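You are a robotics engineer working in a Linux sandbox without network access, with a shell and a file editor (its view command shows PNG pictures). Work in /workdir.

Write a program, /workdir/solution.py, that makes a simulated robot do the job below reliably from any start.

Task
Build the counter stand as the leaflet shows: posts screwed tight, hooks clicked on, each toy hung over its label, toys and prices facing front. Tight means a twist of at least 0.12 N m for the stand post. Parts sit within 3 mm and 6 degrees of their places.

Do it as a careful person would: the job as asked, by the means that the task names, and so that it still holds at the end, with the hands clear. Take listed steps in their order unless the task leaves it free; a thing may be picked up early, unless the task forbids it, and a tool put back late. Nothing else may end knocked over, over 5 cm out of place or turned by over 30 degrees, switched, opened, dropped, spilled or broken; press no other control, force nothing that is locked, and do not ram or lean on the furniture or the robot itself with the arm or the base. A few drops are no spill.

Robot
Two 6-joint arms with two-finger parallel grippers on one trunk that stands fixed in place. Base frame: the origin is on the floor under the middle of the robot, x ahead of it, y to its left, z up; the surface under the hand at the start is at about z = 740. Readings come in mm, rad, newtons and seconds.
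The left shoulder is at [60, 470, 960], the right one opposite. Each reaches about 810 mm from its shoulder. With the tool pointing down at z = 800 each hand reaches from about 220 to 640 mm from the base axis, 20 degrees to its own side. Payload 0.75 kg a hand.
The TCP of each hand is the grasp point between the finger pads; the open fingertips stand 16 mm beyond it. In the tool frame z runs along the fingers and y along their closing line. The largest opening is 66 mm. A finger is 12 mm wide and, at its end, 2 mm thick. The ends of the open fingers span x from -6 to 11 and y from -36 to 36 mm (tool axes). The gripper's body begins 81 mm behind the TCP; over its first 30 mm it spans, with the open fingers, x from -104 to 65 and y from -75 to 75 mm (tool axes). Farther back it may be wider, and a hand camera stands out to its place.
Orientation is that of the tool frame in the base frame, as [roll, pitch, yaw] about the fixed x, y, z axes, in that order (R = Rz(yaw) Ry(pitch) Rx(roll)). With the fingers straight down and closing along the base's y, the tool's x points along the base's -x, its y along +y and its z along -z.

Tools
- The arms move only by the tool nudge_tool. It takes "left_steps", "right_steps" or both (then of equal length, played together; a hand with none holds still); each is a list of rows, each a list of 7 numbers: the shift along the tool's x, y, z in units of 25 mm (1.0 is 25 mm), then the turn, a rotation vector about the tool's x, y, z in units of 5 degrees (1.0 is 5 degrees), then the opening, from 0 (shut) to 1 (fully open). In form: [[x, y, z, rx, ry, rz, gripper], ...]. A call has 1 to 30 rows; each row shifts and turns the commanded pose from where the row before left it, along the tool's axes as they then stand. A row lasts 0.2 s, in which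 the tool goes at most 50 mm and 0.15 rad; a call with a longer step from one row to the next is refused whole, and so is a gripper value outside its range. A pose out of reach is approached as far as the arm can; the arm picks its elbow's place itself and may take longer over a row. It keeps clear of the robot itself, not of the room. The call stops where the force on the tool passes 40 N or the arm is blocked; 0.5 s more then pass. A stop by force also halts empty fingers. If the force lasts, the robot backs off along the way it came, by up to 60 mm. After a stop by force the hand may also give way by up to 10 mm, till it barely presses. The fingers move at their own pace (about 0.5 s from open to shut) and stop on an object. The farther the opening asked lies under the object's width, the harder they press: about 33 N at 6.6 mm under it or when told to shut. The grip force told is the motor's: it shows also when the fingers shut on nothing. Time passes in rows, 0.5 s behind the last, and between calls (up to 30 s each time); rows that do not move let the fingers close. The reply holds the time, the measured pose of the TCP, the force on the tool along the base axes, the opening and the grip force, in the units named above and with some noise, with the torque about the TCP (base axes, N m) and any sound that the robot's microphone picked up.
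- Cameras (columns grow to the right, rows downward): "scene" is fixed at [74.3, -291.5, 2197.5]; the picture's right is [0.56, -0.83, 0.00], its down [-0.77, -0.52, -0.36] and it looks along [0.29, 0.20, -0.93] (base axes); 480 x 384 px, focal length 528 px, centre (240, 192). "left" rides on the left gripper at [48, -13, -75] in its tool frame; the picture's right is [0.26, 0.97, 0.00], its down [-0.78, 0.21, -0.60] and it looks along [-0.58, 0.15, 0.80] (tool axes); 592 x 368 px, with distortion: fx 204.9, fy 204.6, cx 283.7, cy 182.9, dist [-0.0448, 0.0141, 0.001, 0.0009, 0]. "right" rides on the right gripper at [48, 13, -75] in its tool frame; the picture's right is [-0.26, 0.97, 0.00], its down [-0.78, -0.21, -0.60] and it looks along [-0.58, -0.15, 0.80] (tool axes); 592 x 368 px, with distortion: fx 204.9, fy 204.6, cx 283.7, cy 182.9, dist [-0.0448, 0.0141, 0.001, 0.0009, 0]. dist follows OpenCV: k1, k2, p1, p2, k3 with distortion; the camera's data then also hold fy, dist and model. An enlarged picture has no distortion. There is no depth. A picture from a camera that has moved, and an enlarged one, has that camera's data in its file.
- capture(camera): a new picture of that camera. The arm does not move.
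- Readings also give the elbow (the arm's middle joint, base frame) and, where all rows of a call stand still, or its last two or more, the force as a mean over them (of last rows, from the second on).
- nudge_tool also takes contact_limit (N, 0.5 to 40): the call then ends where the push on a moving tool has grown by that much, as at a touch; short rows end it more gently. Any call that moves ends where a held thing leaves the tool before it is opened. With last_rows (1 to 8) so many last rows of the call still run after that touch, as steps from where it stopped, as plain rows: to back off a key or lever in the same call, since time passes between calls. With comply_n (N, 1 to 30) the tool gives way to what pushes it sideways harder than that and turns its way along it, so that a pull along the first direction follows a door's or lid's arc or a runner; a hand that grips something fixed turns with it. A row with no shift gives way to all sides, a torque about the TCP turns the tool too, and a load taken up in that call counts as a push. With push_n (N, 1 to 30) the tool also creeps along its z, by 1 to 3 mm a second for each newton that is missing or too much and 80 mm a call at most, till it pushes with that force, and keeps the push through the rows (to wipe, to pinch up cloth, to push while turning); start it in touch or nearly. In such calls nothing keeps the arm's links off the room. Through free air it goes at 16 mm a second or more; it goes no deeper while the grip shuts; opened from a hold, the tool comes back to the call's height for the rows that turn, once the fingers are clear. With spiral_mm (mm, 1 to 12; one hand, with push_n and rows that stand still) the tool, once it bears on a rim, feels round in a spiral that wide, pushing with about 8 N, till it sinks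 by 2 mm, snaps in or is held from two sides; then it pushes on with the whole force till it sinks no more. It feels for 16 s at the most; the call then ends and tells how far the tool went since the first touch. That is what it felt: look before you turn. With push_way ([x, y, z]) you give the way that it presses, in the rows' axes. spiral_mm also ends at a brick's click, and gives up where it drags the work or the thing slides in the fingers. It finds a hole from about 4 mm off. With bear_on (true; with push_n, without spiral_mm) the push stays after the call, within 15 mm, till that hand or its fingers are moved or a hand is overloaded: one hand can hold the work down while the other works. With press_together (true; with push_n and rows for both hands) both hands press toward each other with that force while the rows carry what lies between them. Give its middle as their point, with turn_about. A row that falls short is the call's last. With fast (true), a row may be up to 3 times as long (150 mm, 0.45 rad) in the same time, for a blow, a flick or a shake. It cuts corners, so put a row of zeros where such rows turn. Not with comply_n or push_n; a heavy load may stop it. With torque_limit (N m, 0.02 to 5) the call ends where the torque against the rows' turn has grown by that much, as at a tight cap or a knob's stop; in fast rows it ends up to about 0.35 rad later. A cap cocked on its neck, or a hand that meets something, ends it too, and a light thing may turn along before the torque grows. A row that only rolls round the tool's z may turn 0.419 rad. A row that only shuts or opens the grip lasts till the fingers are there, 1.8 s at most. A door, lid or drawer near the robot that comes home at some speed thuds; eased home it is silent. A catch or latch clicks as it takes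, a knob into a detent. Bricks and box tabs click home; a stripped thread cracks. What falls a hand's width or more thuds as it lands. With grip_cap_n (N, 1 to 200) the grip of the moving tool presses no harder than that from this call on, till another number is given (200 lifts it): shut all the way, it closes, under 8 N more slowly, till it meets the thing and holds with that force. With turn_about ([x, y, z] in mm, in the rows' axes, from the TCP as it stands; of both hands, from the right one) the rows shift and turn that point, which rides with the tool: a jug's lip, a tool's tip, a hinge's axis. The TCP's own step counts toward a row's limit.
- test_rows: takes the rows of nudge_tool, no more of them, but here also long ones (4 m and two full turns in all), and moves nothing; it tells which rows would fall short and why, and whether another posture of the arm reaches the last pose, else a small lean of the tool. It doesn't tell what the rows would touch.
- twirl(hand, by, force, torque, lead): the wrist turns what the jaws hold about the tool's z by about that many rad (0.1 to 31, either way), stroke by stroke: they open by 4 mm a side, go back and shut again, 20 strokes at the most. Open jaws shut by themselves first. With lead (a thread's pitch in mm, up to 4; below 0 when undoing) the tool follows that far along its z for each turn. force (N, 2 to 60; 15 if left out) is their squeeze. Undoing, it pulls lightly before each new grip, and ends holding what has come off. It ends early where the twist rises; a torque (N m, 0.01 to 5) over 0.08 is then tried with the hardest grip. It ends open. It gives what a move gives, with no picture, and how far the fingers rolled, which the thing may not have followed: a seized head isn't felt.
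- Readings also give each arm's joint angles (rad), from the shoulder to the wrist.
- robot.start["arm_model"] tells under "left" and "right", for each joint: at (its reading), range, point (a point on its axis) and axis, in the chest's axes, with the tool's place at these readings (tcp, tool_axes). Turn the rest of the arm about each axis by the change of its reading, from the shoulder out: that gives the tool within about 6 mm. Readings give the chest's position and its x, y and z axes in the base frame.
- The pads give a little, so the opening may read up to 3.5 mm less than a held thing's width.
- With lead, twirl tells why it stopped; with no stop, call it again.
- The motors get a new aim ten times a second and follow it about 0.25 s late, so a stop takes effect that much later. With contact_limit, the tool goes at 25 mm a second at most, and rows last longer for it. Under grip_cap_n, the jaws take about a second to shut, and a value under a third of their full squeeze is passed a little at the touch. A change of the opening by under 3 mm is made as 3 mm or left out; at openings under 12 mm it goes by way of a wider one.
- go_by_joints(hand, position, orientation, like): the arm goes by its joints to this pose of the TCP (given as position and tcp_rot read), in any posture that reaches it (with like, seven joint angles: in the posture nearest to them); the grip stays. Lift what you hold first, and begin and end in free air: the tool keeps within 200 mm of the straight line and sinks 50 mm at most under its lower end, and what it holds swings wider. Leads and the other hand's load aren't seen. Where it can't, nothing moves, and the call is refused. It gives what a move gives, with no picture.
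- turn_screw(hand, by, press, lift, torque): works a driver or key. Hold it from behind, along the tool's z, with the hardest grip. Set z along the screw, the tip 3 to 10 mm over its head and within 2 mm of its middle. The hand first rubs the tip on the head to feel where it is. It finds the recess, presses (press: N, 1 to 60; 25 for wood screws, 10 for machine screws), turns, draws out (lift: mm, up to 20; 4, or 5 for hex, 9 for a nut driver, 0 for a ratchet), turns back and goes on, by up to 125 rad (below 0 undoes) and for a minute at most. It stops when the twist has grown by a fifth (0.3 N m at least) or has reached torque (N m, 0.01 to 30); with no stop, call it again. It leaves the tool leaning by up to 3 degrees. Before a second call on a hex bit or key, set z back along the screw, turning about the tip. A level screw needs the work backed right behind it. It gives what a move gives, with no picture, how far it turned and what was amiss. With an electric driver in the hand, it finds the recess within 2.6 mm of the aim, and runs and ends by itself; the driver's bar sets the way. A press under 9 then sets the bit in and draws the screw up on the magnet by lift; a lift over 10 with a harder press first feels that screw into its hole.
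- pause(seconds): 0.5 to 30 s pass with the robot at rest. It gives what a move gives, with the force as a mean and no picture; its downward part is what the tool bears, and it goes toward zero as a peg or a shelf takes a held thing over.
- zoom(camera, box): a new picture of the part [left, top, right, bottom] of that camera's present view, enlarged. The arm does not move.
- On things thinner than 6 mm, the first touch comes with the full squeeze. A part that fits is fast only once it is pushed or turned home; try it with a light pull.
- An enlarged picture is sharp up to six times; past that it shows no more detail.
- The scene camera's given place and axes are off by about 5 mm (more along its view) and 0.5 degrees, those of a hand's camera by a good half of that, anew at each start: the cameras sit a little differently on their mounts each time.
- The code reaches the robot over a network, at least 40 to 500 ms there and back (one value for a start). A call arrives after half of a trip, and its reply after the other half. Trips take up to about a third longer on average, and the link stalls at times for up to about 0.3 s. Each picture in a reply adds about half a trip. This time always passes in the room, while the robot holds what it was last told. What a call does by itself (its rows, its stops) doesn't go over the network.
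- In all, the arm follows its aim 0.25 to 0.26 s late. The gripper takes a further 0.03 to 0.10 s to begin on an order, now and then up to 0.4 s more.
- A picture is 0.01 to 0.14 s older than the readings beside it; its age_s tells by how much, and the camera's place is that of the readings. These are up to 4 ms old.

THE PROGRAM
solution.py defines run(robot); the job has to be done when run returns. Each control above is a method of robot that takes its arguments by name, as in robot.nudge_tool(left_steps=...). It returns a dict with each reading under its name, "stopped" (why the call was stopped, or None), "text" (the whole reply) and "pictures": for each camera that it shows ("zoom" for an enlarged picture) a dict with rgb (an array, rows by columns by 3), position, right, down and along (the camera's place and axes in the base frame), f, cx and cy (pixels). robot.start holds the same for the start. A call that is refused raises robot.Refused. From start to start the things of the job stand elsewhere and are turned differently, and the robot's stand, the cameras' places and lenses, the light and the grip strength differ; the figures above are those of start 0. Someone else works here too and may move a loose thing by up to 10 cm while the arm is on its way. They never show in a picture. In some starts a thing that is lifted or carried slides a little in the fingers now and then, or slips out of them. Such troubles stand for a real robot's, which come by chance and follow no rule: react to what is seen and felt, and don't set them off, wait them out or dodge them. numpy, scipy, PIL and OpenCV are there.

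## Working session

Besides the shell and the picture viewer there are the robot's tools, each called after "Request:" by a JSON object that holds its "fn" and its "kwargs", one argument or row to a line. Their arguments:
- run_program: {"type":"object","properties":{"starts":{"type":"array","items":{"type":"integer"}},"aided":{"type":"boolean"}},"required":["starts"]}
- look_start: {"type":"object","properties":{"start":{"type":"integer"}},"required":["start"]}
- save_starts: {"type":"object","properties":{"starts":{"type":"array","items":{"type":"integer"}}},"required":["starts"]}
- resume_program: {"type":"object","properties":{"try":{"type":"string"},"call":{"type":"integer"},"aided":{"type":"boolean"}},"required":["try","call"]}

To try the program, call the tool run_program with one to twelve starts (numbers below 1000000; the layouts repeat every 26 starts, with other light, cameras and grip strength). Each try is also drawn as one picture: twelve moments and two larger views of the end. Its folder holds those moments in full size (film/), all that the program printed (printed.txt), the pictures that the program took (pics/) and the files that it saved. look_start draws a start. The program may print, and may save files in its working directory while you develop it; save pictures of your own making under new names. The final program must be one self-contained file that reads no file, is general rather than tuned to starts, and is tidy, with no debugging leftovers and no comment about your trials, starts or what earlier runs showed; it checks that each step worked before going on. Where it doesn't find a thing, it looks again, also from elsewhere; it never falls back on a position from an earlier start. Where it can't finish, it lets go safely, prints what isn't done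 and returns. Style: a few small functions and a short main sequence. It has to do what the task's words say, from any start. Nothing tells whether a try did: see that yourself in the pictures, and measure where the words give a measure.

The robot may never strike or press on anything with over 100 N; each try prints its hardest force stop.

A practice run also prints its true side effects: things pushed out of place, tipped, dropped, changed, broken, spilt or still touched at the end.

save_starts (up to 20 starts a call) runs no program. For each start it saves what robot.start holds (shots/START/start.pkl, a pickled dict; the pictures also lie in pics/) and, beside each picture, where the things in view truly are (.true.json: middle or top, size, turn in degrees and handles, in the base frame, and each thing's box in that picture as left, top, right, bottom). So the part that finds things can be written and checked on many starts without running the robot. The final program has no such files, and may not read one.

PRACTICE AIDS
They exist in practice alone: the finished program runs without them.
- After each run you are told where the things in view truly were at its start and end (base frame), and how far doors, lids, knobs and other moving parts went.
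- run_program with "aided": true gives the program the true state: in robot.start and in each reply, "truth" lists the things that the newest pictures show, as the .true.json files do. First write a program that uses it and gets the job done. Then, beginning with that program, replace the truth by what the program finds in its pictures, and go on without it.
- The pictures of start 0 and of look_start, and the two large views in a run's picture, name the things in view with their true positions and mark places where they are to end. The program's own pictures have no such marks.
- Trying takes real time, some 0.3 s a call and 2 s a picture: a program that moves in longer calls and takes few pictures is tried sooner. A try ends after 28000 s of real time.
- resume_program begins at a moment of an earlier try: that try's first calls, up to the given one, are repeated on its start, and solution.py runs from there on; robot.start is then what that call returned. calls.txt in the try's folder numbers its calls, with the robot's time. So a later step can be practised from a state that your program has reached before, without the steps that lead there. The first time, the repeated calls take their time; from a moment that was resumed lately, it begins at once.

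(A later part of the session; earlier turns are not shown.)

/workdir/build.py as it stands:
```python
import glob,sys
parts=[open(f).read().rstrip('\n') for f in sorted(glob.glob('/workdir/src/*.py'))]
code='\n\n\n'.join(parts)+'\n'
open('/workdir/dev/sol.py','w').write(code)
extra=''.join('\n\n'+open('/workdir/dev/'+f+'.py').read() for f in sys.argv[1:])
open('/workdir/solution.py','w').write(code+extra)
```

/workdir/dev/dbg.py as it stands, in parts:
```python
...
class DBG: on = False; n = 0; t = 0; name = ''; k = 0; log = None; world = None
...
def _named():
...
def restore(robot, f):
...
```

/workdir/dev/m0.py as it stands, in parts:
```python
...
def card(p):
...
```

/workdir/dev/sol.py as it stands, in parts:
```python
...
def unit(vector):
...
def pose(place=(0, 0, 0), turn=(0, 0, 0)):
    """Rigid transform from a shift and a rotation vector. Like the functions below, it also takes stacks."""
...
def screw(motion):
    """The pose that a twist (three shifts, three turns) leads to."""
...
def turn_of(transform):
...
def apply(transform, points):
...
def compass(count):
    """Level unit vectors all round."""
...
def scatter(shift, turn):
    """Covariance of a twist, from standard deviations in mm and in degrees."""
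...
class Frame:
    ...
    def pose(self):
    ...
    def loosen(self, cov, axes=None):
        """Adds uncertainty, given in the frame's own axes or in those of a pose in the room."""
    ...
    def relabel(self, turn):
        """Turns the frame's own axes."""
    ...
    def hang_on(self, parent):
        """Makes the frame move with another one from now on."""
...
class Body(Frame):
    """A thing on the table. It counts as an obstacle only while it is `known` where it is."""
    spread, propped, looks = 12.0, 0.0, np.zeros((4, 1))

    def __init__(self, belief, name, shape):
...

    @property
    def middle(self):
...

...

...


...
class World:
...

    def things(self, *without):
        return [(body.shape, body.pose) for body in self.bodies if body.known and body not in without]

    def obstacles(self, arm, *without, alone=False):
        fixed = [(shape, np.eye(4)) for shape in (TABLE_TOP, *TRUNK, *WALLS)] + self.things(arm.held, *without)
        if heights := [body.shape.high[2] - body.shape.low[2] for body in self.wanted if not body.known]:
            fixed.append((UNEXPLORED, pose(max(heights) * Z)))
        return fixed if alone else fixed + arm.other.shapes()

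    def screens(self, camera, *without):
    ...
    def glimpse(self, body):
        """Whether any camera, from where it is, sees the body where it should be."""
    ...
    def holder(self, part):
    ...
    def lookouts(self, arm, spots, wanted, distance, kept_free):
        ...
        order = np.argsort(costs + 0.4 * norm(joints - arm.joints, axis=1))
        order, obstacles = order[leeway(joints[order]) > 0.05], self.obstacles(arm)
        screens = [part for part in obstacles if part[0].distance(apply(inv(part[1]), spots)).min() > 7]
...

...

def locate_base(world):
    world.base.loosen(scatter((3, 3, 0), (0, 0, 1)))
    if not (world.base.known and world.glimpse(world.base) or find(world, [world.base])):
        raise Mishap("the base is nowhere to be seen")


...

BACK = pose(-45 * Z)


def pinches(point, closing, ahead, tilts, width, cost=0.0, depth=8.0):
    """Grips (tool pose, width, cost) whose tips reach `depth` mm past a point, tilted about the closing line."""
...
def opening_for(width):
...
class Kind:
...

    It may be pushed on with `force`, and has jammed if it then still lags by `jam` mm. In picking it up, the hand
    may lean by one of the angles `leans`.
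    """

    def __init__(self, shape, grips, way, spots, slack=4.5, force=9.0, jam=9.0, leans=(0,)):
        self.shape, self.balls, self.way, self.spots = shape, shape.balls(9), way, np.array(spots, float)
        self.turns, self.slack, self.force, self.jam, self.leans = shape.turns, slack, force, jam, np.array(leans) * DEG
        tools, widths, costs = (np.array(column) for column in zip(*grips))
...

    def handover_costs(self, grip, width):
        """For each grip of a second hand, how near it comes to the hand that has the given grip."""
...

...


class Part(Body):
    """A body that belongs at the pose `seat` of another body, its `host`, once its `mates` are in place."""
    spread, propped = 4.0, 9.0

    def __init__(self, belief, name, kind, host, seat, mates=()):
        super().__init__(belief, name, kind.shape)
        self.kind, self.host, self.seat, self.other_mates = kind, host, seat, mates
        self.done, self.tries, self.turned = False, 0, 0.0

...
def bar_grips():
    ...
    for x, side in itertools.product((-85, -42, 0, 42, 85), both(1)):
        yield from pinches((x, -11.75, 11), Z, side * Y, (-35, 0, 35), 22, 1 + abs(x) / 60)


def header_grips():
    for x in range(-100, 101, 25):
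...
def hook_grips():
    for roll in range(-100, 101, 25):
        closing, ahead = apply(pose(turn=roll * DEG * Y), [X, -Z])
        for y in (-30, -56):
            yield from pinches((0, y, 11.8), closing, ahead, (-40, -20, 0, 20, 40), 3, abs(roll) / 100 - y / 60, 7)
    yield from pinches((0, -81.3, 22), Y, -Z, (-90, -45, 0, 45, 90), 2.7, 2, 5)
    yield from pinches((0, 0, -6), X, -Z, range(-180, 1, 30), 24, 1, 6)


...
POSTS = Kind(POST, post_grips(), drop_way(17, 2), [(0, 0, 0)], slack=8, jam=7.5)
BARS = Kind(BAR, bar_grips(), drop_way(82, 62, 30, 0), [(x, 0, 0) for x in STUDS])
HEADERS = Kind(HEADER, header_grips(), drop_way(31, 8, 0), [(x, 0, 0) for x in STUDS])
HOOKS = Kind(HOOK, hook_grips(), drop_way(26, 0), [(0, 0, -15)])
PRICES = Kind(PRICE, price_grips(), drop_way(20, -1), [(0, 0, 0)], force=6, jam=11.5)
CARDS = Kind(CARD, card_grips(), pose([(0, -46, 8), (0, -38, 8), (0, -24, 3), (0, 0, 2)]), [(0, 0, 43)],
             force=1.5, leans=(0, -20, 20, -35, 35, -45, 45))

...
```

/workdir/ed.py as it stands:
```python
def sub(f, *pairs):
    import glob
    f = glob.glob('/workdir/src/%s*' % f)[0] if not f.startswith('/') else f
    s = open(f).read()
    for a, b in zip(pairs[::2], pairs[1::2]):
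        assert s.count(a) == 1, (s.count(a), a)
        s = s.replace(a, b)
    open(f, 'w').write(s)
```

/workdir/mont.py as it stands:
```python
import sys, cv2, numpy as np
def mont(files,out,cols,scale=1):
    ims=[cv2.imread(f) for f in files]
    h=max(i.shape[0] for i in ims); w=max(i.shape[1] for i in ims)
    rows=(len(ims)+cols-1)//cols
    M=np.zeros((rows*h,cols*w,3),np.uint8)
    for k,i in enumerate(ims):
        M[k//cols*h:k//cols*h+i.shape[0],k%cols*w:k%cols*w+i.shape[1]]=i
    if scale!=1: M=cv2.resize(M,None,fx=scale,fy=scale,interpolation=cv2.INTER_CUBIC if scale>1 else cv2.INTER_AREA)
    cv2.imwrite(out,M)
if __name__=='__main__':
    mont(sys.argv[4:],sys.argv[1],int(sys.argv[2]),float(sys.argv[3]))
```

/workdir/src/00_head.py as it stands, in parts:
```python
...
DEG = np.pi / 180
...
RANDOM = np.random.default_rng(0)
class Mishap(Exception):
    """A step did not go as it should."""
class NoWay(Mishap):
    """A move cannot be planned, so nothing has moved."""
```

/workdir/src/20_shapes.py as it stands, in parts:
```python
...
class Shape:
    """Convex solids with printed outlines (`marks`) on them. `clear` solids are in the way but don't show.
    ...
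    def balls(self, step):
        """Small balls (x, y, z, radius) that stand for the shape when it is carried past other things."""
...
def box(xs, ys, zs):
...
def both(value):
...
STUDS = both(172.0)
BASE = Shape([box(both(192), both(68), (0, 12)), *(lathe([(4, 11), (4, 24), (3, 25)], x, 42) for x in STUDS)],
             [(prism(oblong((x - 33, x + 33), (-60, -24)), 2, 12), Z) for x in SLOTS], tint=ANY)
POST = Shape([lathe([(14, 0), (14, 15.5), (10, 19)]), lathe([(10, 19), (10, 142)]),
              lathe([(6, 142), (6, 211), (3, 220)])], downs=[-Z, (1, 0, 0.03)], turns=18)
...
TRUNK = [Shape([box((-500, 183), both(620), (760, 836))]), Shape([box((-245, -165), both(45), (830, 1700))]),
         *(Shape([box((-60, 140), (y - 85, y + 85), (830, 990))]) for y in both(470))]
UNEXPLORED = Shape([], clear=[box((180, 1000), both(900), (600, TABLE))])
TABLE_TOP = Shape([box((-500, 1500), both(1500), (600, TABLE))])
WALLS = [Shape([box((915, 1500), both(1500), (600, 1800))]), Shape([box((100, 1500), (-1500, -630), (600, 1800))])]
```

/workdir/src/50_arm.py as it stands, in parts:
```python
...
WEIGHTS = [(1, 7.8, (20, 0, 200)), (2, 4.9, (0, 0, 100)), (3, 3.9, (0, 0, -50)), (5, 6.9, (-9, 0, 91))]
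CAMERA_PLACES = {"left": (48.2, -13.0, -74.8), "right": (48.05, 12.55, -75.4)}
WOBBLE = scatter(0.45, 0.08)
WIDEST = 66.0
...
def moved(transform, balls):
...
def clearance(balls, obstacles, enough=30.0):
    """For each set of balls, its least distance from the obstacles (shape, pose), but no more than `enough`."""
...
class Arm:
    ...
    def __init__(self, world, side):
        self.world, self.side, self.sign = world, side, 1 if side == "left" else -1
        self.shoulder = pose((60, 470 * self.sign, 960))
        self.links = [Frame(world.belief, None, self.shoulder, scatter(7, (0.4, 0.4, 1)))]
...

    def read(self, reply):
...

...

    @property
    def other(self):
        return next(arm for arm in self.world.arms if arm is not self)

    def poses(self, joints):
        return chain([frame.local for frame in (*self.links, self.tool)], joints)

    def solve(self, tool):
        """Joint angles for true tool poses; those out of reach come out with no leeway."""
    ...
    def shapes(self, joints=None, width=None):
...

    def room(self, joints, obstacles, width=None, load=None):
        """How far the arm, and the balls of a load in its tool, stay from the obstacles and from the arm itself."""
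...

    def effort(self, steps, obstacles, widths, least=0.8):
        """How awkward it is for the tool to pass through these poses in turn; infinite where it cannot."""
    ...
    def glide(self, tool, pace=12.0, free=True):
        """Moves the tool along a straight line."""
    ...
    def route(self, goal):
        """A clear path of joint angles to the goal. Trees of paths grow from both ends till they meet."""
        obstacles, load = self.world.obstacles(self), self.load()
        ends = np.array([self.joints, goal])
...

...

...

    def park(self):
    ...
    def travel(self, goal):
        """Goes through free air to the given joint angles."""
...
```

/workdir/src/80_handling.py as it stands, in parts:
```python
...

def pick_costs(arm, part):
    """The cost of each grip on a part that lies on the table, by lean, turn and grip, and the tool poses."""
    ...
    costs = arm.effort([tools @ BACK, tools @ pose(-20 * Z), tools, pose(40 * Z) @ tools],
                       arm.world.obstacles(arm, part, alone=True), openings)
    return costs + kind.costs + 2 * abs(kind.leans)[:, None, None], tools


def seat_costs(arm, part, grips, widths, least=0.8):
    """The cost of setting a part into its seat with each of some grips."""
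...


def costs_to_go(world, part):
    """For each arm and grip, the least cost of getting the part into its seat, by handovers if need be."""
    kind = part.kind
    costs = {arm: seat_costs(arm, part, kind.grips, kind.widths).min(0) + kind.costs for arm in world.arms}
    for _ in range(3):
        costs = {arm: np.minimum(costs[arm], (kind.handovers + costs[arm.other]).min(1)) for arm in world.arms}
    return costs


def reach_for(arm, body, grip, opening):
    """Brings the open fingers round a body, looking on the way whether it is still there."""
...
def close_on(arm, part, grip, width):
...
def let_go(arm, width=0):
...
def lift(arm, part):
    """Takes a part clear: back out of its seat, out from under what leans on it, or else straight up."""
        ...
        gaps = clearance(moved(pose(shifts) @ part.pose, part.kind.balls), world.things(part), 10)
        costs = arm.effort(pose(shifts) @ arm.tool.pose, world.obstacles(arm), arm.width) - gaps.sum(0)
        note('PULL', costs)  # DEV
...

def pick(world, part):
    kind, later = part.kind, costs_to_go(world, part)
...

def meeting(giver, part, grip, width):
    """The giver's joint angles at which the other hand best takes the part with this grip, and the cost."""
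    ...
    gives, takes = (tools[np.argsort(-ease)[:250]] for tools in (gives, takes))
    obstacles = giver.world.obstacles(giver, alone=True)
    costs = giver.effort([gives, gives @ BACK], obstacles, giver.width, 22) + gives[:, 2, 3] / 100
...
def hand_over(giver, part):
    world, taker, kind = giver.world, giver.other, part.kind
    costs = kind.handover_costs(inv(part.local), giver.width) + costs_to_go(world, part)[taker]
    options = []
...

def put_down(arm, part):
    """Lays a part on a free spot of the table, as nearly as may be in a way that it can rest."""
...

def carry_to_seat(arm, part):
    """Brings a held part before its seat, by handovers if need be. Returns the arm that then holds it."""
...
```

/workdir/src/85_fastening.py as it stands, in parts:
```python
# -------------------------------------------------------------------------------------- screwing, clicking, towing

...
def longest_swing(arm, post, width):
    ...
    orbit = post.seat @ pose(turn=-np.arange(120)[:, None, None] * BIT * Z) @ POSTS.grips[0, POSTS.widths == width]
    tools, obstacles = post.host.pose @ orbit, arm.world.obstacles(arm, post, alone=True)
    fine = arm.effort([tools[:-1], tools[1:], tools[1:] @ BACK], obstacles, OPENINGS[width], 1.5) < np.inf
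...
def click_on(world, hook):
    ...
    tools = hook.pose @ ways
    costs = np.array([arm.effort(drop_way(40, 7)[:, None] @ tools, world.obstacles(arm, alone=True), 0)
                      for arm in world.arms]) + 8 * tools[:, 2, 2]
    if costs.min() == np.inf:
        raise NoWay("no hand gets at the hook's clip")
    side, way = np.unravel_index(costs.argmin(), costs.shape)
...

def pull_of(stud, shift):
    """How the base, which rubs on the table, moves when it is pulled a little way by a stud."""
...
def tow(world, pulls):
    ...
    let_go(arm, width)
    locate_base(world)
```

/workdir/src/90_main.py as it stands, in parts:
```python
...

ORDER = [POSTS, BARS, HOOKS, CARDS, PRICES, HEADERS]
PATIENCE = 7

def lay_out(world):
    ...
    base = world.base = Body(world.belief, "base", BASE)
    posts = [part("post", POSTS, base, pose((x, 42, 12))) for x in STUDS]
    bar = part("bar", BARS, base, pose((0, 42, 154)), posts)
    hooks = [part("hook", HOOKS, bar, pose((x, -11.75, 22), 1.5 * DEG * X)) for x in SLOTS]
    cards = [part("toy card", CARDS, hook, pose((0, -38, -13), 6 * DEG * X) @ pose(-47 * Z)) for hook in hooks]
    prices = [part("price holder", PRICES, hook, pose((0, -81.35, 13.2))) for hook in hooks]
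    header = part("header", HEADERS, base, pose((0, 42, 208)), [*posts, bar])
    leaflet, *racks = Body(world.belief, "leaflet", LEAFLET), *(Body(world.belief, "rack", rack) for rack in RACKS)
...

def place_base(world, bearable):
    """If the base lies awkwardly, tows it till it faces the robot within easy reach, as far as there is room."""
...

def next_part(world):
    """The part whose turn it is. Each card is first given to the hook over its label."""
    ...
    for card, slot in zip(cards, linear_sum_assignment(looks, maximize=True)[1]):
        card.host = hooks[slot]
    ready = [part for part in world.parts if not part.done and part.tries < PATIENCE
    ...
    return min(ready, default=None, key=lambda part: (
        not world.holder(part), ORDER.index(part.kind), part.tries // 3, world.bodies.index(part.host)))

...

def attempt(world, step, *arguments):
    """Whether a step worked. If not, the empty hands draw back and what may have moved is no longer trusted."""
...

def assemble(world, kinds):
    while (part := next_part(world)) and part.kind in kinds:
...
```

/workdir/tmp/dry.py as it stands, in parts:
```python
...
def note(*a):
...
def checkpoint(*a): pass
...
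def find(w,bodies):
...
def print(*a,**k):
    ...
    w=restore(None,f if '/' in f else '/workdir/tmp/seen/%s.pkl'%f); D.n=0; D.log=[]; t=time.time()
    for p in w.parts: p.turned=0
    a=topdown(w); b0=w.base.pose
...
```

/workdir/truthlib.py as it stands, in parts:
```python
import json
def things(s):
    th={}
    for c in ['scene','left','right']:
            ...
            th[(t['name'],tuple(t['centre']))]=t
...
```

```bash
cd /workdir && cat > p_.py <<'EOF'
from ed import sub
sub('30','''    spread, propped, looks = 12.0, 0.0, np.zeros((4, 1))
''','''    spread, propped, looks, home = 12.0, 0.0, np.zeros((4, 1)), np.eye(4)
''')
sub('70','''    It may be pushed on with `force`, and has jammed if it then still lags by `jam` mm. In picking it up, the hand
    may lean by one of the angles `leans`.
''','''    It may be pushed on with `force`, and has jammed if it then still lags by `jam` mm. In picking it up, the hand
    may be askew by one of the angles `skews`, since the part lines itself up as the fingers shut.
''','jam=9.0, leans=(0,)):','jam=9.0, skews=(0,)):',
'self.turns, self.slack, self.force, self.jam, self.leans = shape.turns, slack, force, jam, np.array(leans) * DEG',
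'self.turns, self.slack, self.force, self.jam, self.skews = shape.turns, slack, force, jam, np.array(skews) * DEG',
'force=1.5, leans=','force=1.5, skews=',
'[(0, 0, -15)])','[(0, 0, -15)], skews=(0, -15, 15, -30, 30))',
'force=6, jam=11.5)','force=6, jam=11.5, skews=(0, -15, 15, -30, 30))',
'BACK = pose(-45 * Z)\n','BACK = pose(-45 * Z)\nMAKESHIFT = 10  # A grip that costs so much serves for picking up only.\n',
'self.kind, self.host, self.seat, self.other_mates = kind, host, seat, mates','self.kind, self.host, self.seat, self.home, self.other_mates = kind, host, seat, host.home @ seat, mates',
'''22, 1 + abs(x) / 60)
''','''22, 1 + abs(x) / 60)
    for x, aside in itertools.product(STUDS, (-0.2, 0, 0.2)):
        yield from pinches((x, 0, 37), unit((1, aside, 0)), -Z, range(-60, 61, 20), 20, MAKESHIFT + 9 * abs(aside), 9)
''',
'''    for roll in range(-100, 101, 25):
''','''    for roll in np.linspace(-112.5, 112.5, 11):
''','''3, abs(roll) / 100 - y / 60, 7)
''','''3, abs(roll) / 100 - y / 60, 6)
    for side in both(1):
        yield from pinches((side * 7, 0, -6), Y, -side * X, range(-60, 61, 20), 10.6, 2, 4)
''')
s=open('src/80_handling.py').read()
a=s.index('def pick_costs'); b=s.index('def seat_costs')
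s=s[:a]+'''def pick_costs(world, part, obstacles):
    """The cost of each grip on a part that lies on the table, by arm, skew, turn and grip, and the tool poses."""
    kind, skews = part.kind, part.kind.skews[:, None, None]
    tips = part.pose @ kind.grips @ pose(8 * Z)
    tools = tips @ pose(turn=skews[..., None] * (X if kind is CARDS else tips[..., 2, :3])) @ pose(-8 * Z)
    steps = [tools @ BACK, tools @ pose(-20 * Z), tools, pose(40 * Z) @ tools]
    costs = np.array([arm.effort(steps, obstacles, opening_for(kind.widths + 16 * abs(skews))) for arm in world.arms])
    return costs + kind.costs + (2 if kind is CARDS else 8) * abs(skews), tools


'''+s[b:]
a=s.index('def pick(');b=s.index('def meeting')
s=s[:a]+'''def pick(world, part, later):
    """Picks a part up, minding what each arm and grip will cost `later`. Returns the arm."""
    kind, (costs, tools) = part.kind, pick_costs(world, part, world.obstacles())
    costs += np.broadcast_to(later, (2, len(kind.widths)))[:, None, None]
    side, skew, turn, grip = np.unravel_index((costs + part.tries * RANDOM.random(costs.shape)).argmin(), costs.shape)
    note('PICK', part.name, side, skew, turn, grip, costs.min().round(1), np.isfinite(costs).sum(), kind.grips[0, grip, :3, 3], kind.grips[0, grip, :3, 2])  # DEV
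    if costs.min() == np.inf:
        raise NoWay(f"no hand gets at the {part.name}")
    arm, angle, width = world.arms[side], kind.skews[skew], kind.widths[grip]
    arm.other.park()
    reach_for(arm, part, inv(part.pose) @ tools[skew, turn, grip], opening_for(width + 16 * abs(angle)))
    if angle and kind is CARDS:
        arm.glide(arm.tool.pose @ pose(50 * abs(angle) * np.sign(arm.tool.pose[2, 1]) * Y))
    close_on(arm, part, kind.grips[turn, grip], width)
    lift(arm, part)
    return arm


'''+s[b:]
a=s.index('def put_down(');b=s.index('def carry_to_seat')
s=s[:a]+'''def put_down(arm, part, reserved=()):
    """Lays a part on a free spot of the table, as nearly as may be in a way that it can rest."""
    world, count = arm.world, 4000
    tilts = RANDOM.normal(0, (1, 1, 0), (count, 3)) * RANDOM.uniform(-0.5, 1, (count, 1)).clip(0)
    places = pose(RANDOM.uniform((270, -520, 0), (750, 620, 0), (count, 3)), RANDOM.uniform(0, 7, (count, 1)) * Z)
    rests = RANDOM.integers(min(len(part.shape.rests), 2 if part.kind is CARDS else 3), size=count)
    places = places @ pose(turn=tilts) @ part.shape.rests[rests]
    places[:, 2, 3] += world.base.pose[2, 3] + 1 - apply(places, np.vstack(part.shape.ends))[..., 2].min(1)
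    things, tools = [*world.things(part), *world.stand_to_be(world.base.pose), *reserved], places @ inv(part.local)
    costs = arm.effort([pose(50 * Z) @ tools, tools, tools @ BACK], world.obstacles(part) + things, WIDEST, 0)
    order = np.argsort(costs + 10 * norm(tilts, axis=1))[:600]
    gaps = clearance(moved(places[order], part.kind.balls[::2]), things + FURNITURE[1:], 45)
    costs = (costs + 10 * norm(tilts, axis=1) + 3 * rests)[order] + np.where(gaps > 5, -gaps / 3, np.inf)
    if costs.min() == np.inf:
        raise NoWay(f"there is no room to put the {part.name} down")
    arm.other.park()
    arm.travel(arm.solve(pose(50 * Z) @ tools[order[costs.argmin()]]))
    arm.glide(tools[order[costs.argmin()]], 6, free=False)
    part.hang_on(None)
    let_go(arm)
    part.loosen(scatter(3, 2), pose(part.middle))
    part.known = world.glimpse(part)


'''+s[b:]
open('src/80_handling.py','w').write(s)
sub('80','arm.world.obstacles(arm, part, alone=True)','arm.world.obstacles(part)',
'''    costs = {arm: seat_costs(arm, part, kind.grips, kind.widths).min(0) + kind.costs for arm in world.arms}
    for _ in range(3):
        costs = {arm: np.minimum(costs[arm], (kind.handovers + costs[arm.other]).min(1)) for arm in world.arms}
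''','''    costs = np.array([seat_costs(arm, part, kind.grips, kind.widths).min(0) for arm in world.arms])
    costs += np.where(kind.costs < MAKESHIFT, kind.costs, np.inf)
    for _ in range(3):
        costs = np.minimum(costs, (kind.handovers + costs[::-1, None]).min(2))
''',
'world.obstacles(arm), arm.width) - gaps','arm.obstacles(), arm.width) - gaps',
'giver.world.obstacles(giver, alone=True)','giver.world.obstacles(part)',
'costs_to_go(world, part)[taker]','costs_to_go(world, part)[world.arms.index(taker)]',
'''        if costs.min() == np.inf:
            arm = hand_over''','''        if costs.min() == np.inf or part.kind.cost_of(inv(part.local)) >= MAKESHIFT:
            arm = hand_over''')
sub('70','''    def handover_costs(''','''    def cost_of(self, grip):
        """The cost of the listed grip that is nearest to the given one."""
        return self.costs[norm(self.grips[..., :3, 3] - grip[:3, 3], axis=2).min(0).argmin()]

    def handover_costs(''')
sub('60','''    def obstacles(self, arm, *without, alone=False):
        fixed = [(shape, np.eye(4)) for shape in (TABLE_TOP, *TRUNK, *WALLS)] + self.things(arm.held, *without)
        if heights := [body.shape.high[2] - body.shape.low[2] for body in self.wanted if not body.known]:
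            fixed.append((UNEXPLORED, pose(max(heights) * Z)))
        return fixed if alone else fixed + arm.other.shapes()
''','''    def stand_to_be(self, base, before=None):
        """The shapes and poses of the stand on a base, when it is finished or as it is before some part is added."""
        parts = [part for part in self.parts if not before or part.step <= before.step and part is not before]
        return [(body.shape, base @ body.home) for body in (self.base, *parts)]

    def obstacles(self, *without):
        heights = [body.shape.high[2] - body.shape.low[2] for body in self.wanted if not body.known]
        return FURNITURE + self.things(*without) + [(UNEXPLORED, pose(height * Z)) for height in sorted(heights)[-1:]]
''','self.obstacles(arm)','arm.obstacles()')
s=open('src/20_shapes.py').read().rstrip('\n')+'\nFURNITURE = [(shape, np.eye(4)) for shape in (TABLE_TOP, *TRUNK, *WALLS)]\n'; open('src/20_shapes.py','w').write(s)
s=open('src/50_arm.py').read().replace('self.world.obstacles(self)','self.obstacles()'); open('src/50_arm.py','w').write(s)
sub('50','''    def room(''','''    def obstacles(self):
        return self.world.obstacles(self.held) + self.other.shapes()

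    def room(''')
sub('70','''    """A body that belongs at the pose `seat` of another body, its `host`, once its `mates` are in place."""''',
'''    """A body that a `step` of the leaflet puts at the pose `seat` of its `host`, where it meets its `mates`."""''',
'def __init__(self, belief, name, kind, host, seat, mates=()):','def __init__(self, belief, step, name, kind, host, seat, mates=()):',
'self.done, self.tries, self.turned = False, 0, 0.0','self.step, self.done, self.tries, self.turned = step, False, 0, 0.0')
sub('85','arm.world.obstacles(arm, post, alone=True)','arm.world.obstacles(post)','world.obstacles(arm, alone=True), 0)','world.obstacles(), 0)')
s=open('src/85_fastening.py').read()
a=s.index('def pull_of')
open('src/85_fastening.py','w').write(s[:a].replace('-------- screwing, clicking, towing','------------- screwing and clicking'))
open('src/87_towing.py','w').write('''# ----------------------------------------------------------------------------------- making room, moving the base

def pull_of(stud, shift):
    """How the base, which rubs on the table, moves when it is pulled a little way by a stud."""
    turn = np.cross(stud, shift) / (stud @ stud + 170 ** 2)
    return screw(np.r_[shift - np.cross(turn, stud), turn])


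HANDLES = box(STUDS, [42], [0])
PULLS = np.array([pull_of(stud, 25 * way) for way in compass(16) for stud in HANDLES])
RIM = Shape([box(both(192), both(68), (0, 4))]).balls(14) + [0, 0, 4, 0]
WRISTS_AT_HEADER = box(both(174), [42], [411])


def reach_to(bases, points):
    """How far points of the base are from the nearer shoulder."""
    return norm(apply(bases, points)[..., None, :] - SHOULDERS, axis=-1).min(-1)


def awkwardness(bases):
    """How far, in mm, poses of the base are from facing the robot, with the studs and the header in easy reach."""
    turn = np.arctan2(bases[..., 1, 1], bases[..., 0, 1])
    excess = [170 * abs(turn) - 45, 460 - bases[..., 0, 3], reach_to(bases, HANDLES).max(-1) - 700,
              3 * (reach_to(bases, WRISTS_AT_HEADER).min(-1) - 565)]
    return norm(np.maximum(excess, 0), axis=0)


def set_aside(world, part, reserved=()):
    note('ASIDE', part.name, part.middle)  # DEV
    put_down(pick(world, part, 0), part, reserved)
    locate(world, part)


def make_room(world, bases):
    """Sets aside the parts that the base would meet in these poses, and those that the stand would bar off."""
    reserved = [*((BASE, base) for base in bases), *world.stand_to_be(bases[-1])]
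    fixtures = world.obstacles(world.base, *world.parts)
    for part in sorted(world.loose_parts, key=lambda part: -part.middle[2]):
        gap = clearance(moved(part.pose, part.kind.balls), reserved)
        costs = pick_costs(world, part, [(part.shape, part.pose), *fixtures, *world.stand_to_be(bases[-1], part)])[0]
        if gap < 3 and len(bases) > 1 or costs.min() > 9 + pick_costs(world, part, fixtures)[0].min():
            attempt(world, set_aside, part, reserved)


def plan_tow(world):
    """A row of PULLS that takes the base to a handier place, past the racks and by few loose parts."""
    fixtures, loose = world.obstacles(world.base, *world.parts)[1:], [(part.shape, part.pose) for part in world.loose_parts]
    bases, costs, plans, cheapest = world.base.pose[None], np.zeros(1), np.zeros((1, 0), "i1"), np.full(128 ** 3, np.inf)
    best, tight = (awkwardness(bases)[0] - 15, []), min(clearance(moved(bases[0], RIM), fixtures) - 1, 0)
    while len(bases):
        old, pull = np.divmod(np.arange(len(bases) * len(PULLS)), len(PULLS))
        before, bases, plans = bases[old], bases[old] @ PULLS[pull], np.c_[plans[old], pull.astype("i1")]
        reach = reach_to(np.array([before, bases]), HANDLES).max(0)[np.arange(len(pull)), pull % 2]
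        costs = costs[old] + 1 + 3 * (plans[:, -2:].sum(1) % 2) + np.interp(reach, (700, 770, 771), (0, 3, 999))
        cells = np.c_[bases[:, :2, 3] / 11, np.arctan2(bases[:, 0, 0], bases[:, 1, 0]) / 0.06].round().astype(int)
        cells, order = cells % 128 @ 128 ** np.arange(3), np.argsort(costs)
        kept = order[np.unique(cells[order], return_index=True)[1]]
        kept = kept[costs[kept] < np.minimum(cheapest[cells[kept]] - 10, best[0])]
        kept = kept[np.argsort(costs[kept] + awkwardness(bases[kept]) / 4)[:1000]]
        if not len(kept):
            break
        cheapest[cells[kept]], bases, plans = costs[kept], bases[kept], plans[kept]
        hard, soft = (clearance(moved(bases, RIM), things) for things in (fixtures, loose))
        costs = costs[kept] + 10 * np.exp(-hard.clip(0) / 5) + 999 * (hard < tight) + 6 * np.exp(-soft.clip(0) / 5)
        totals = costs + awkwardness(bases) + 10 * np.exp(-np.minimum(hard, soft).clip(0) / 15)
        best = min(best, (totals.min(), plans[totals.argmin()].tolist()))
    return best[1]


def towed(base, pulls):
    return np.array(list(itertools.accumulate(PULLS[pulls], np.matmul, initial=base.pose)))


def tow(world, pulls):
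    """Takes the base by a stud, or by the post on it, and makes the first few of some pulls."""
    base, post = world.base, world.parts[pulls[0] % 2]
    pulls = list(itertools.takewhile(lambda pull: pull % 2 == pulls[0] % 2, pulls[:4]))
    places = apply(towed(base, pulls), post.seat[:3, 3])
    height, width, tilts = (50, 20, (20, 35, 50)) if post.done else (8, 8, (30, 36, 45, 60, 75, 90))
    grips = np.array([grip for grip, _, _ in pinches(height * Z, Y, X, tilts, width, depth=width / 2 + 1)])
    grips = np.vstack(post.seat @ POST.turns[:, None] @ grips)
    tools, opening = pose(places - places[0])[:, None] @ base.pose @ grips, opening_for(width + 4)
    costs = np.array([[arm.effort([tools[0] @ BACK, *tools[:count + 1], tools[count] @ BACK], world.obstacles(*world.stand), opening, 4)
                       + arm.effort([tools[0] @ BACK, tools[0]], world.obstacles(base, post), opening, 4) - 2 * count
                       for count in range(1, len(tools))] for arm in world.arms]) + 3 * grips[:, 2, 2]
    note('TOW', pulls, costs.min().round(1), base.pose[:2, 3], round(turn_of(base.pose)[2] / DEG))  # DEV
    if costs.min() == np.inf:
        raise NoWay("no hand gets at the base")
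    side, last, grip = np.unravel_index(costs.argmin(), costs.shape)
    arm = world.arms[side]
    arm.other.park()
    reach_for(arm, base, grips[grip], opening)
    arm.grip(0)
    for pull, shift in zip(pulls[:last + 1], np.diff(places, axis=0)):
        if arm.width > width - 3.5:
            arm.glide(pose(shift) @ arm.poses(arm.goal)[6], 8, free=False)
            base.relabel(PULLS[pull])
            base.loosen(scatter((2, 2, 0), (0, 0, 1.5)), base.pose @ post.seat)
    let_go(arm, width)
    locate(world, base)


def place_base(world, bearable):
    """If the base lies awkwardly, tows it to a handier place, as far as there is room."""
    if awkwardness(world.base.pose) > bearable:
        for _ in range(30):
            if not (pulls := plan_tow(world)):
                break
            make_room(world, towed(world.base, pulls))
            if not attempt(world, tow, pulls) and not attempt(world, tow, pulls):
                break
''')
sub('50','CAMERA_PLACES =','SHOULDERS = box([60], (470, -470), [960])\nCAMERA_PLACES =','pose((60, 470 * self.sign, 960))','pose(SHOULDERS[int(side == "right")])')
sub('60','''    def things(self''','''    @property
    def loose_parts(self):
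        return [part for part in self.parts if part.known and not part.parent]

    def things(self''')
sub('65','''def locate_base(world):
    world.base.loosen(scatter((3, 3, 0), (0, 0, 1)))
    if not (world.base.known and world.glimpse(world.base) or find(world, [world.base])):
        raise Mishap("the base is nowhere to be seen")
''','''def locate(world, body):
    """Makes sure where a body is that may have moved."""
    body.loosen(scatter((3, 3, 0), (0, 0, 1)), pose(body.middle))
    if not (body.known and world.glimpse(body) or find(world, [body])):
        raise Mishap(f"the {body.name} is nowhere to be seen")
''')
s=open('src/90_main.py').read().replace('locate_base(world)','locate(world, world.base)')
a=s.index('def attempt');b=s.index('def assemble')
att=s[a:b]; s=s[:a]+s[b:]
open('src/90_main.py','w').write(s)
open('src/80_handling.py','a').write('\n\n'+att.rstrip('\n')+'\n')
sub('90','ORDER = [POSTS, BARS, HOOKS, CARDS, PRICES, HEADERS]\n','','part("post"','part(2, "post"','part("bar"','part(3, "bar"','part("hook"','part(4, "hook"',
'''    cards = [part("toy card", CARDS, hook, pose((0, -38, -13), 6 * DEG * X) @ pose(-47 * Z)) for hook in hooks]
''','''    hanging = pose((0, -38, -13), 6 * DEG * X) @ pose(-47 * Z)
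    cards = [part(step, "toy card", CARDS, hook, hanging) for step, hook in zip((5, 5, 6, 6), hooks)]
''','part("price holder"','part(7, "price holder"','part("header"','part(8, "header"',
'card.host = hooks[slot]','card.host, card.step = hooks[slot], 5 + slot // 2',
'ORDER.index(part.kind), part.tries // 3','part.step, part.tries // 2')
s=open('src/90_main.py').read()
a=s.index('def place_base');b=s.index('def next_part'); s=s[:a]+s[b:]
a=s.index('def assemble');b=s.index('def run')
s=s[:a]+'''def assemble(world, last_step):
    while (part := next_part(world)) and part.step <= last_step:
        checkpoint(world, str(DBG.n)); note('INSTALL', part.name, world.parts.index(part), part.tries)  # DEV
        if attempt(world, install, part):
            continue
        part.tries += 1
        neighbours = sorted(set(world.loose_parts) - {part}, key=lambda other: norm(other.middle - part.middle))
        if world.holder(part) and part.tries in (4, PATIENCE):
            attempt(world, lambda world: put_down(world.holder(part), part))
        elif part in world.loose_parts and part.tries in (3, 5) and neighbours and norm(neighbours[0].middle - part.middle) < 130:
            attempt(world, set_aside, neighbours[0])


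def build(world):
    place_base(world, 150)
    attempt(world, calibrate, 240, [(-1, 0.2, 1), (-0.6, 1, 0.6), (-1, -0.3, 0.5), (0, 0, 1), (-1, 0.5, 0.4)])
    make_room(world, [world.base.pose])
    assemble(world, 7)
    place_base(world, 60)
    assemble(world, 8)
    for part in [part for part in world.parts if part.done and part.kind in (CARDS, PRICES)]:
        attempt(world, check_seated, part)
    assemble(world, 8)


'''+s[b:]
open('src/90_main.py','w').write(s)
sub('/workdir/tmp/dry.py','for p in w.parts: p.turned=0','''for p,st in zip(w.parts,[2,2,3,4,4,4,4,5,5,6,6,7,7,7,7,8]): p.turned=0; p.step=st; p.home=p.host.home@p.seat''')
EOF
python p_.py; python build.py dbg x; grep -n "alone\|obstacles(arm\|ORDER" src/*; ./dry 0 1 2 3 5 6 7 8 10 11 15 16 21 25
```

```text
src/40_vision.py:57:        return cv2.remap(self.light, pixels.astype("f4"), None, cv2.INTER_CUBIC, borderMode=cv2.BORDER_REPLICATE)
Traceback (most recent call last):
  File "/workdir/tmp/dry.py", line 48, in <module>
    build(w)
    ~~~~~^^^
  File "<string>", line 2030, in build
  File "<string>", line 2016, in assemble
  File "<string>", line 1718, in attempt
  File "<string>", line 2000, in install
TypeError: pick() missing 1 required positional argument: 'later'
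Traceback (most recent call last):
  File "/workdir/tmp/dry.py", line 48, in <module>
    build(w)
    ~~~~~^^^
  File "<string>", line 2030, in build
  File "<string>", line 2016, in assemble
  File "<string>", line 1718, in attempt
  File "<string>", line 2000, in install
TypeError: pick() missing 1 required positional argument: 'later'
Traceback (most recent call last):
  File "/workdir/tmp/dry.py", line 48, in <module>
    build(w)
    ~~~~~^^^
  File "<string>", line 2030, in build
  File "<string>", line 2016, in assemble
  File "<string>", line 1718, in attempt
  File "<string>", line 2000, in install
TypeError: pick() missing 1 required positional argument: 'later'
Traceback (most recent call last):
  File "/workdir/tmp/dry.py", line 48, in <module>
    build(w)
    ~~~~~^^^
  File "<string>", line 2030, in build
  File "<string>", line 2016, in assemble
  File "<string>", line 1718, in attempt
  File "<string>", line 2000, in install
TypeError: pick() missing 1 required positional argument: 'later'
Traceback (most recent call last):
  File "/workdir/tmp/dry.py", line 48, in <module>
    build(w)
    ~~~~~^^^
  File "<string>", line 2030, in build
  File "<string>", line 2016, in assemble
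  File "<string>", line 1718, in attempt
  File "<string>", line 2000, in install
TypeError: pick() missing 1 required positional argument: 'later'
Traceback (most recent call last):
  File "/workdir/tmp/dry.py", line 48, in <module>
    build(w)
    ~~~~~^^^
  File "<string>", line 2030, in build
  File "<string>", line 2016, in assemble
  File "<string>", line 1718, in attempt
  File "<string>", line 2000, in install
TypeError: pick() missing 1 required positional argument: 'later'
Traceback (most recent call last):
  File "/workdir/tmp/dry.py", line 48, in <module>
    build(w)
    ~~~~~^^^
  File "<string>", line 2030, in build
  File "<string>", line 2016, in assemble
  File "<string>", line 1718, in attempt
  File "<string>", line 2000, in install
TypeError: pick() missing 1 required positional argument: 'later'
Traceback (most recent call last):
  File "/workdir/tmp/dry.py", line 48, in <module>
    build(w)
    ~~~~~^^^
  File "<string>", line 2030, in build
  File "<string>", line 2016, in assemble
  File "<string>", line 1718, in attempt
  File "<string>", line 2000, in install
TypeError: pick() missing 1 required positional argument: 'later'
Traceback (most recent call last):
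  File "/workdir/tmp/dry.py", line 48, in <module>
    build(w)
    ~~~~~^^^
  File "<string>", line 2030, in build
  File "<string>", line 2016, in assemble
  File "<string>", line 1718, in attempt
  File "<string>", line 2000, in install
TypeError: pick() missing 1 required positional argument: 'later'
Traceback (most recent call last):
  File "/workdir/tmp/dry.py", line 48, in <module>
    build(w)
    ~~~~~^^^
  File "<string>", line 2030, in build
  File "<string>", line 2016, in assemble
  File "<string>", line 1718, in attempt
  File "<string>", line 2000, in install
TypeError: pick() missing 1 required positional argument: 'later'
Traceback (most recent call last):
  File "/workdir/tmp/dry.py", line 48, in <module>
    build(w)
    ~~~~~^^^
  File "<string>", line 2030, in build
  File "<string>", line 2016, in assemble
  File "<string>", line 1718, in attempt
  File "<string>", line 2000, in install
TypeError: pick() missing 1 required positional argument: 'later'
Traceback (most recent call last):
  File "/workdir/tmp/dry.py", line 48, in <module>
    build(w)
    ~~~~~^^^
  File "<string>", line 2030, in build
  File "<string>", line 2016, in assemble
  File "<string>", line 1718, in attempt
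  File "<string>", line 2000, in install
TypeError: pick() missing 1 required positional argument: 'later'
Traceback (most recent call last):
  File "/workdir/tmp/dry.py", line 48, in <module>
    build(w)
    ~~~~~^^^
  File "<string>", line 2030, in build
  File "<string>", line 2016, in assemble
  File "<string>", line 1718, in attempt
  File "<string>", line 2000, in install
TypeError: pick() missing 1 required positional argument: 'later'
Traceback (most recent call last):
  File "/workdir/tmp/dry.py", line 48, in <module>
    build(w)
    ~~~~~^^^
  File "<string>", line 2030, in build
  File "<string>", line 2016, in assemble
  File "<string>", line 1718, in attempt
  File "<string>", line 2000, in install
TypeError: pick() missing 1 required positional argument: 'later'
```

```bash
cd /workdir && python - <<'EOF'
from ed import sub
sub('90','or pick(world, part), part)','or pick(world, part, costs_to_go(world, part)), part)','''        if not (part.known or find(world, [part])):
            raise Mishap(f"the {part.name} is nowhere to be seen")
''','''        if not part.known:
            locate(world, part)
''')
sub('/workdir/dry','''for s in "$@"; do cat tmp/d_$s.txt; done''','''for s in "$@"; do if grep -q Traceback tmp/d_$s.txt; then echo $s; tail -4 tmp/d_$s.txt; break; fi; cat tmp/d_$s.txt; done''')
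EOF
python build.py dbg x; ./dry 0 1 2 3 5 6 7 8 10 11 15 16 21 25
```

```text
0 [602. 137.] -90 -> [469.  23.] -103 974 calls 48s  A:bar A:hookTTTT pos31s13 pos36s16 baH hoH ho ho hoH toHH to toH to prH pr pr pr he NOT DONE []
No hand gets at the foot of a post, so it may not be quite tight.
1 [553.  36.] -80 -> [530.  80.] -82 941 calls 35s  pos31s0 poHs18s7 baH hoH hoH ho ho toHH to toHH toH prH prH pr prT he NOT DONE []
2 [511.  25.] -100 -> [492.  59.] -89 941 calls 38s  pos27s12 pos32s14 baH hoH ho ho ho toHH toHH toH toH prH pr pr prT he NOT DONE []
3 [465. 138.] -90 -> [465. 138.] -90 946 calls 36s  A:toy  pos36s17 pos22s8 ba hoH hoH ho hoH to toHH toH toH prH prH pr pr he NOT DONE []
      7   M no hand gets at the toy card
5 [529.  48.] -90 -> [510.  49.] -83 965 calls 37s  pos30s12 poHs24s9 baH hoH ho hoH ho toHH toHH to to toH to to to to to prH prH prH prT he NOT DONE ['toy card']
6 [534.  49.] -90 -> [511.  50.] -82 936 calls 35s  pos30s12 poHs23s9 baH hoH ho ho ho to toHH toH toH prH pr pr prT he NOT DONE []
7 [477.  59.] -90 -> [477.  59.] -90 911 calls 39s  pos23s15 pos28s13 baH hoH ho ho ho to toHH toH toH prH pr pr pr he NOT DONE []
8 [555.  34.] -96 -> [510.  40.] -81 932 calls 35s  A:barT pos36s15 poHs23s8 ba hoH ho ho ho to toHH toH toH prH pr pr pr he NOT DONE []
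      7   M no hand gets at the price holder
10 [516.  30.] -86 -> [505.  35.] -82 902 calls 34s  pos32s14 poHs24s10 baH hoH ho ho ho to toHH toH toH prH pr pr pr pr pr pr pr pr prT he NOT DONE ['price holder']
11 [490.  97.] -90 -> [490.  97.] -90 915 calls 35s  pos36s17 pos24s10 ba hoH hoH ho ho toHH toHH to toH prH pr pr pr he NOT DONE []
15 [546. 148.] -95 -> [521. 118.] -89 960 calls 37s  pos31s13 pos15s5 baH hoH hoH ho ho to to toHH toH prH prH prH prT he NOT DONE []
16 [567.  49.] -94 -> [523.  72.] -77 991 calls 43s T pos36s12 poHs16s6 baH hoH hoH ho ho to toHH toHH toH prH prH pr pr he NOT DONE []
21 [535. -47.] -90 -> [510. -39.] -98 978 calls 38s  pos23s9 poHs30s12 baH hoH ho ho ho toHH toH toH toH prH pr pr prHHT he NOT DONE []
25 [496.  71.] -87 -> [496.  71.] -87 917 calls 34s  pos23s15 pos24s7 ba hoH ho ho ho to toHH toH toH prH prH pr pr he NOT DONE []
```

```bash
cd /workdir && cat > tmp/t11.py <<'EOF'
exec(open('/workdir/tmp/h.py').read())
from truthlib import things
print([(s,int(awkwardness(pose(np.add(t['centre'],(8,0,-12)),t['yaw']*DEG*Z)))) for s in range(26) for t in things(s) if 'base' in t['name']])
nm={id(v):k for k,v in _named().items()}
for f in sorted(glob.glob('/workdir/tmp/seen/*')):
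    w=restore(None,f)
    for p in w.parts:
        if not p.known: continue
        fx=w.obstacles(w.base,*w.parts); me=[(p.shape,p.pose)]
        c=pick_costs(w,p,fx+me)[0]
        if c.min()>7: print(f[-6:],p.name,p.middle.round(),'z',p.pose[:3,2],'x',p.pose[:3,0],c.min().round(1),np.isfinite(c).sum(),{nm[id(o[0])]:m for o in fx+me if (m:=round(float(pick_costs(w,p,[x for x in fx+me if x is not o])[0].min()),1))<c.min()-1})
EOF
python tmp/t11.py; ./dry 12 17 19
```

```text
[(0, 211), (1, 85), (2, 90), (3, 0), (4, 0), (5, 110), (6, 110), (7, 0), (8, 232), (9, 94), (10, 80), (11, 0), (12, 206), (13, 191), (14, 20), (15, 106), (16, 231), (17, 486), (18, 0), (19, 480), (20, 218), (21, 110), (22, 310), (23, 182), (24, 0), (25, 0)]
10.pkl price holder [ 663. -145.  750.] z [0.01 0.   1.  ] x [-0.55 -0.84  0.01] inf 0 {'TABLE_TOP': 9.8, 'HOOK_RACK': 3.5}
17.pkl price holder [ 639. -317.  763.] z [-0.22  0.81  0.54] x [-0.98 -0.16 -0.16] 8.0 8 {'HOOK_RACK': 3.1}
/2.pkl bar [651. -60. 765.] z [0.01 0.   1.  ] x [-0.01  1.   -0.  ] 11.7 19 {}
24.pkl price holder [ 567. -163.  748.] z [-0.03 -0.13  0.99] x [-1.   -0.08 -0.04] inf 0 {'HOOK_RACK': 3.7}
/4.pkl price holder [ 532. -379.  741.] z [-0.2   0.67  0.72] x [-0.97 -0.25 -0.04] inf 0 {'TABLE_TOP': 1.1}
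/5.pkl toy card [670. 323. 754.] z [ 0.93 -0.37  0.  ] x [0.37 0.93 0.01] inf 0 {'POST_RACK': 3.8}
      2   M no hand gets at the base
No hand gets at the foot of a post, so it may not be quite tight.
      7   M no hand gets at the toy card
      2   M no hand gets at the base
12 [541.  59.] -18 -> [500. 167.] -37 992 calls 57s  A:toy TTTT pos36s13 pos8s0 ba hoH hoH hoH hoH to toHH to to to to to to to to prH prH pr prTTT he NOT DONE ['toy card']
  M no hand gets at the hook
17 [539. 126.] 90 -> [494.  72.] -75 1167 calls 91s  A:head A:bar A:toy  A:pric A:toy  A:hookTTTTT A:hookTTTTTTTTT pos36s18 pos20s9 ba hoH ho ho ho to toHH to toH prH pr prH pr he NOT DONE []
19 [528.   8.] 87 -> [487.  31.] -75 1147 calls 88s T A:head A:bar A:toy TTTTTTTTTTT pos36s15 poHs23s10 baH hoH ho ho hoH to toHH toH toH prH pr pr pr he NOT DONE []
```

```bash
cd /workdir && python mont.py tmp/m.png 1 0.9 tmp/dry_{12,17,19,0}.png; V='MISHAP|TOW|ASIDE' ./dry 12 | head -12
```

```text
    0 ASIDE toy card [534.72 273.99 753.11]
    15 TOW [10, 6, 14, 14] -10.2 [541.47  59.45] -18
    29 TOW [8] -4.2 [509.55 117.55] -27
    40 TOW [25, 25, 25, 27] inf [513.16 130.11] -31
  M no hand gets at the base
    42 TOW [25, 25, 25, 27] inf [513.16 130.11] -31
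  M no hand gets at the base
No hand gets at the foot of a post, so it may not be quite tight.
      7   M no hand gets at the toy card
    930 TOW [12, 10] -4.4 [513.16 130.11] -31
    943 TOW [19, 25, 25, 25] inf [500.45 167.33] -37
  M no hand gets at the base
```

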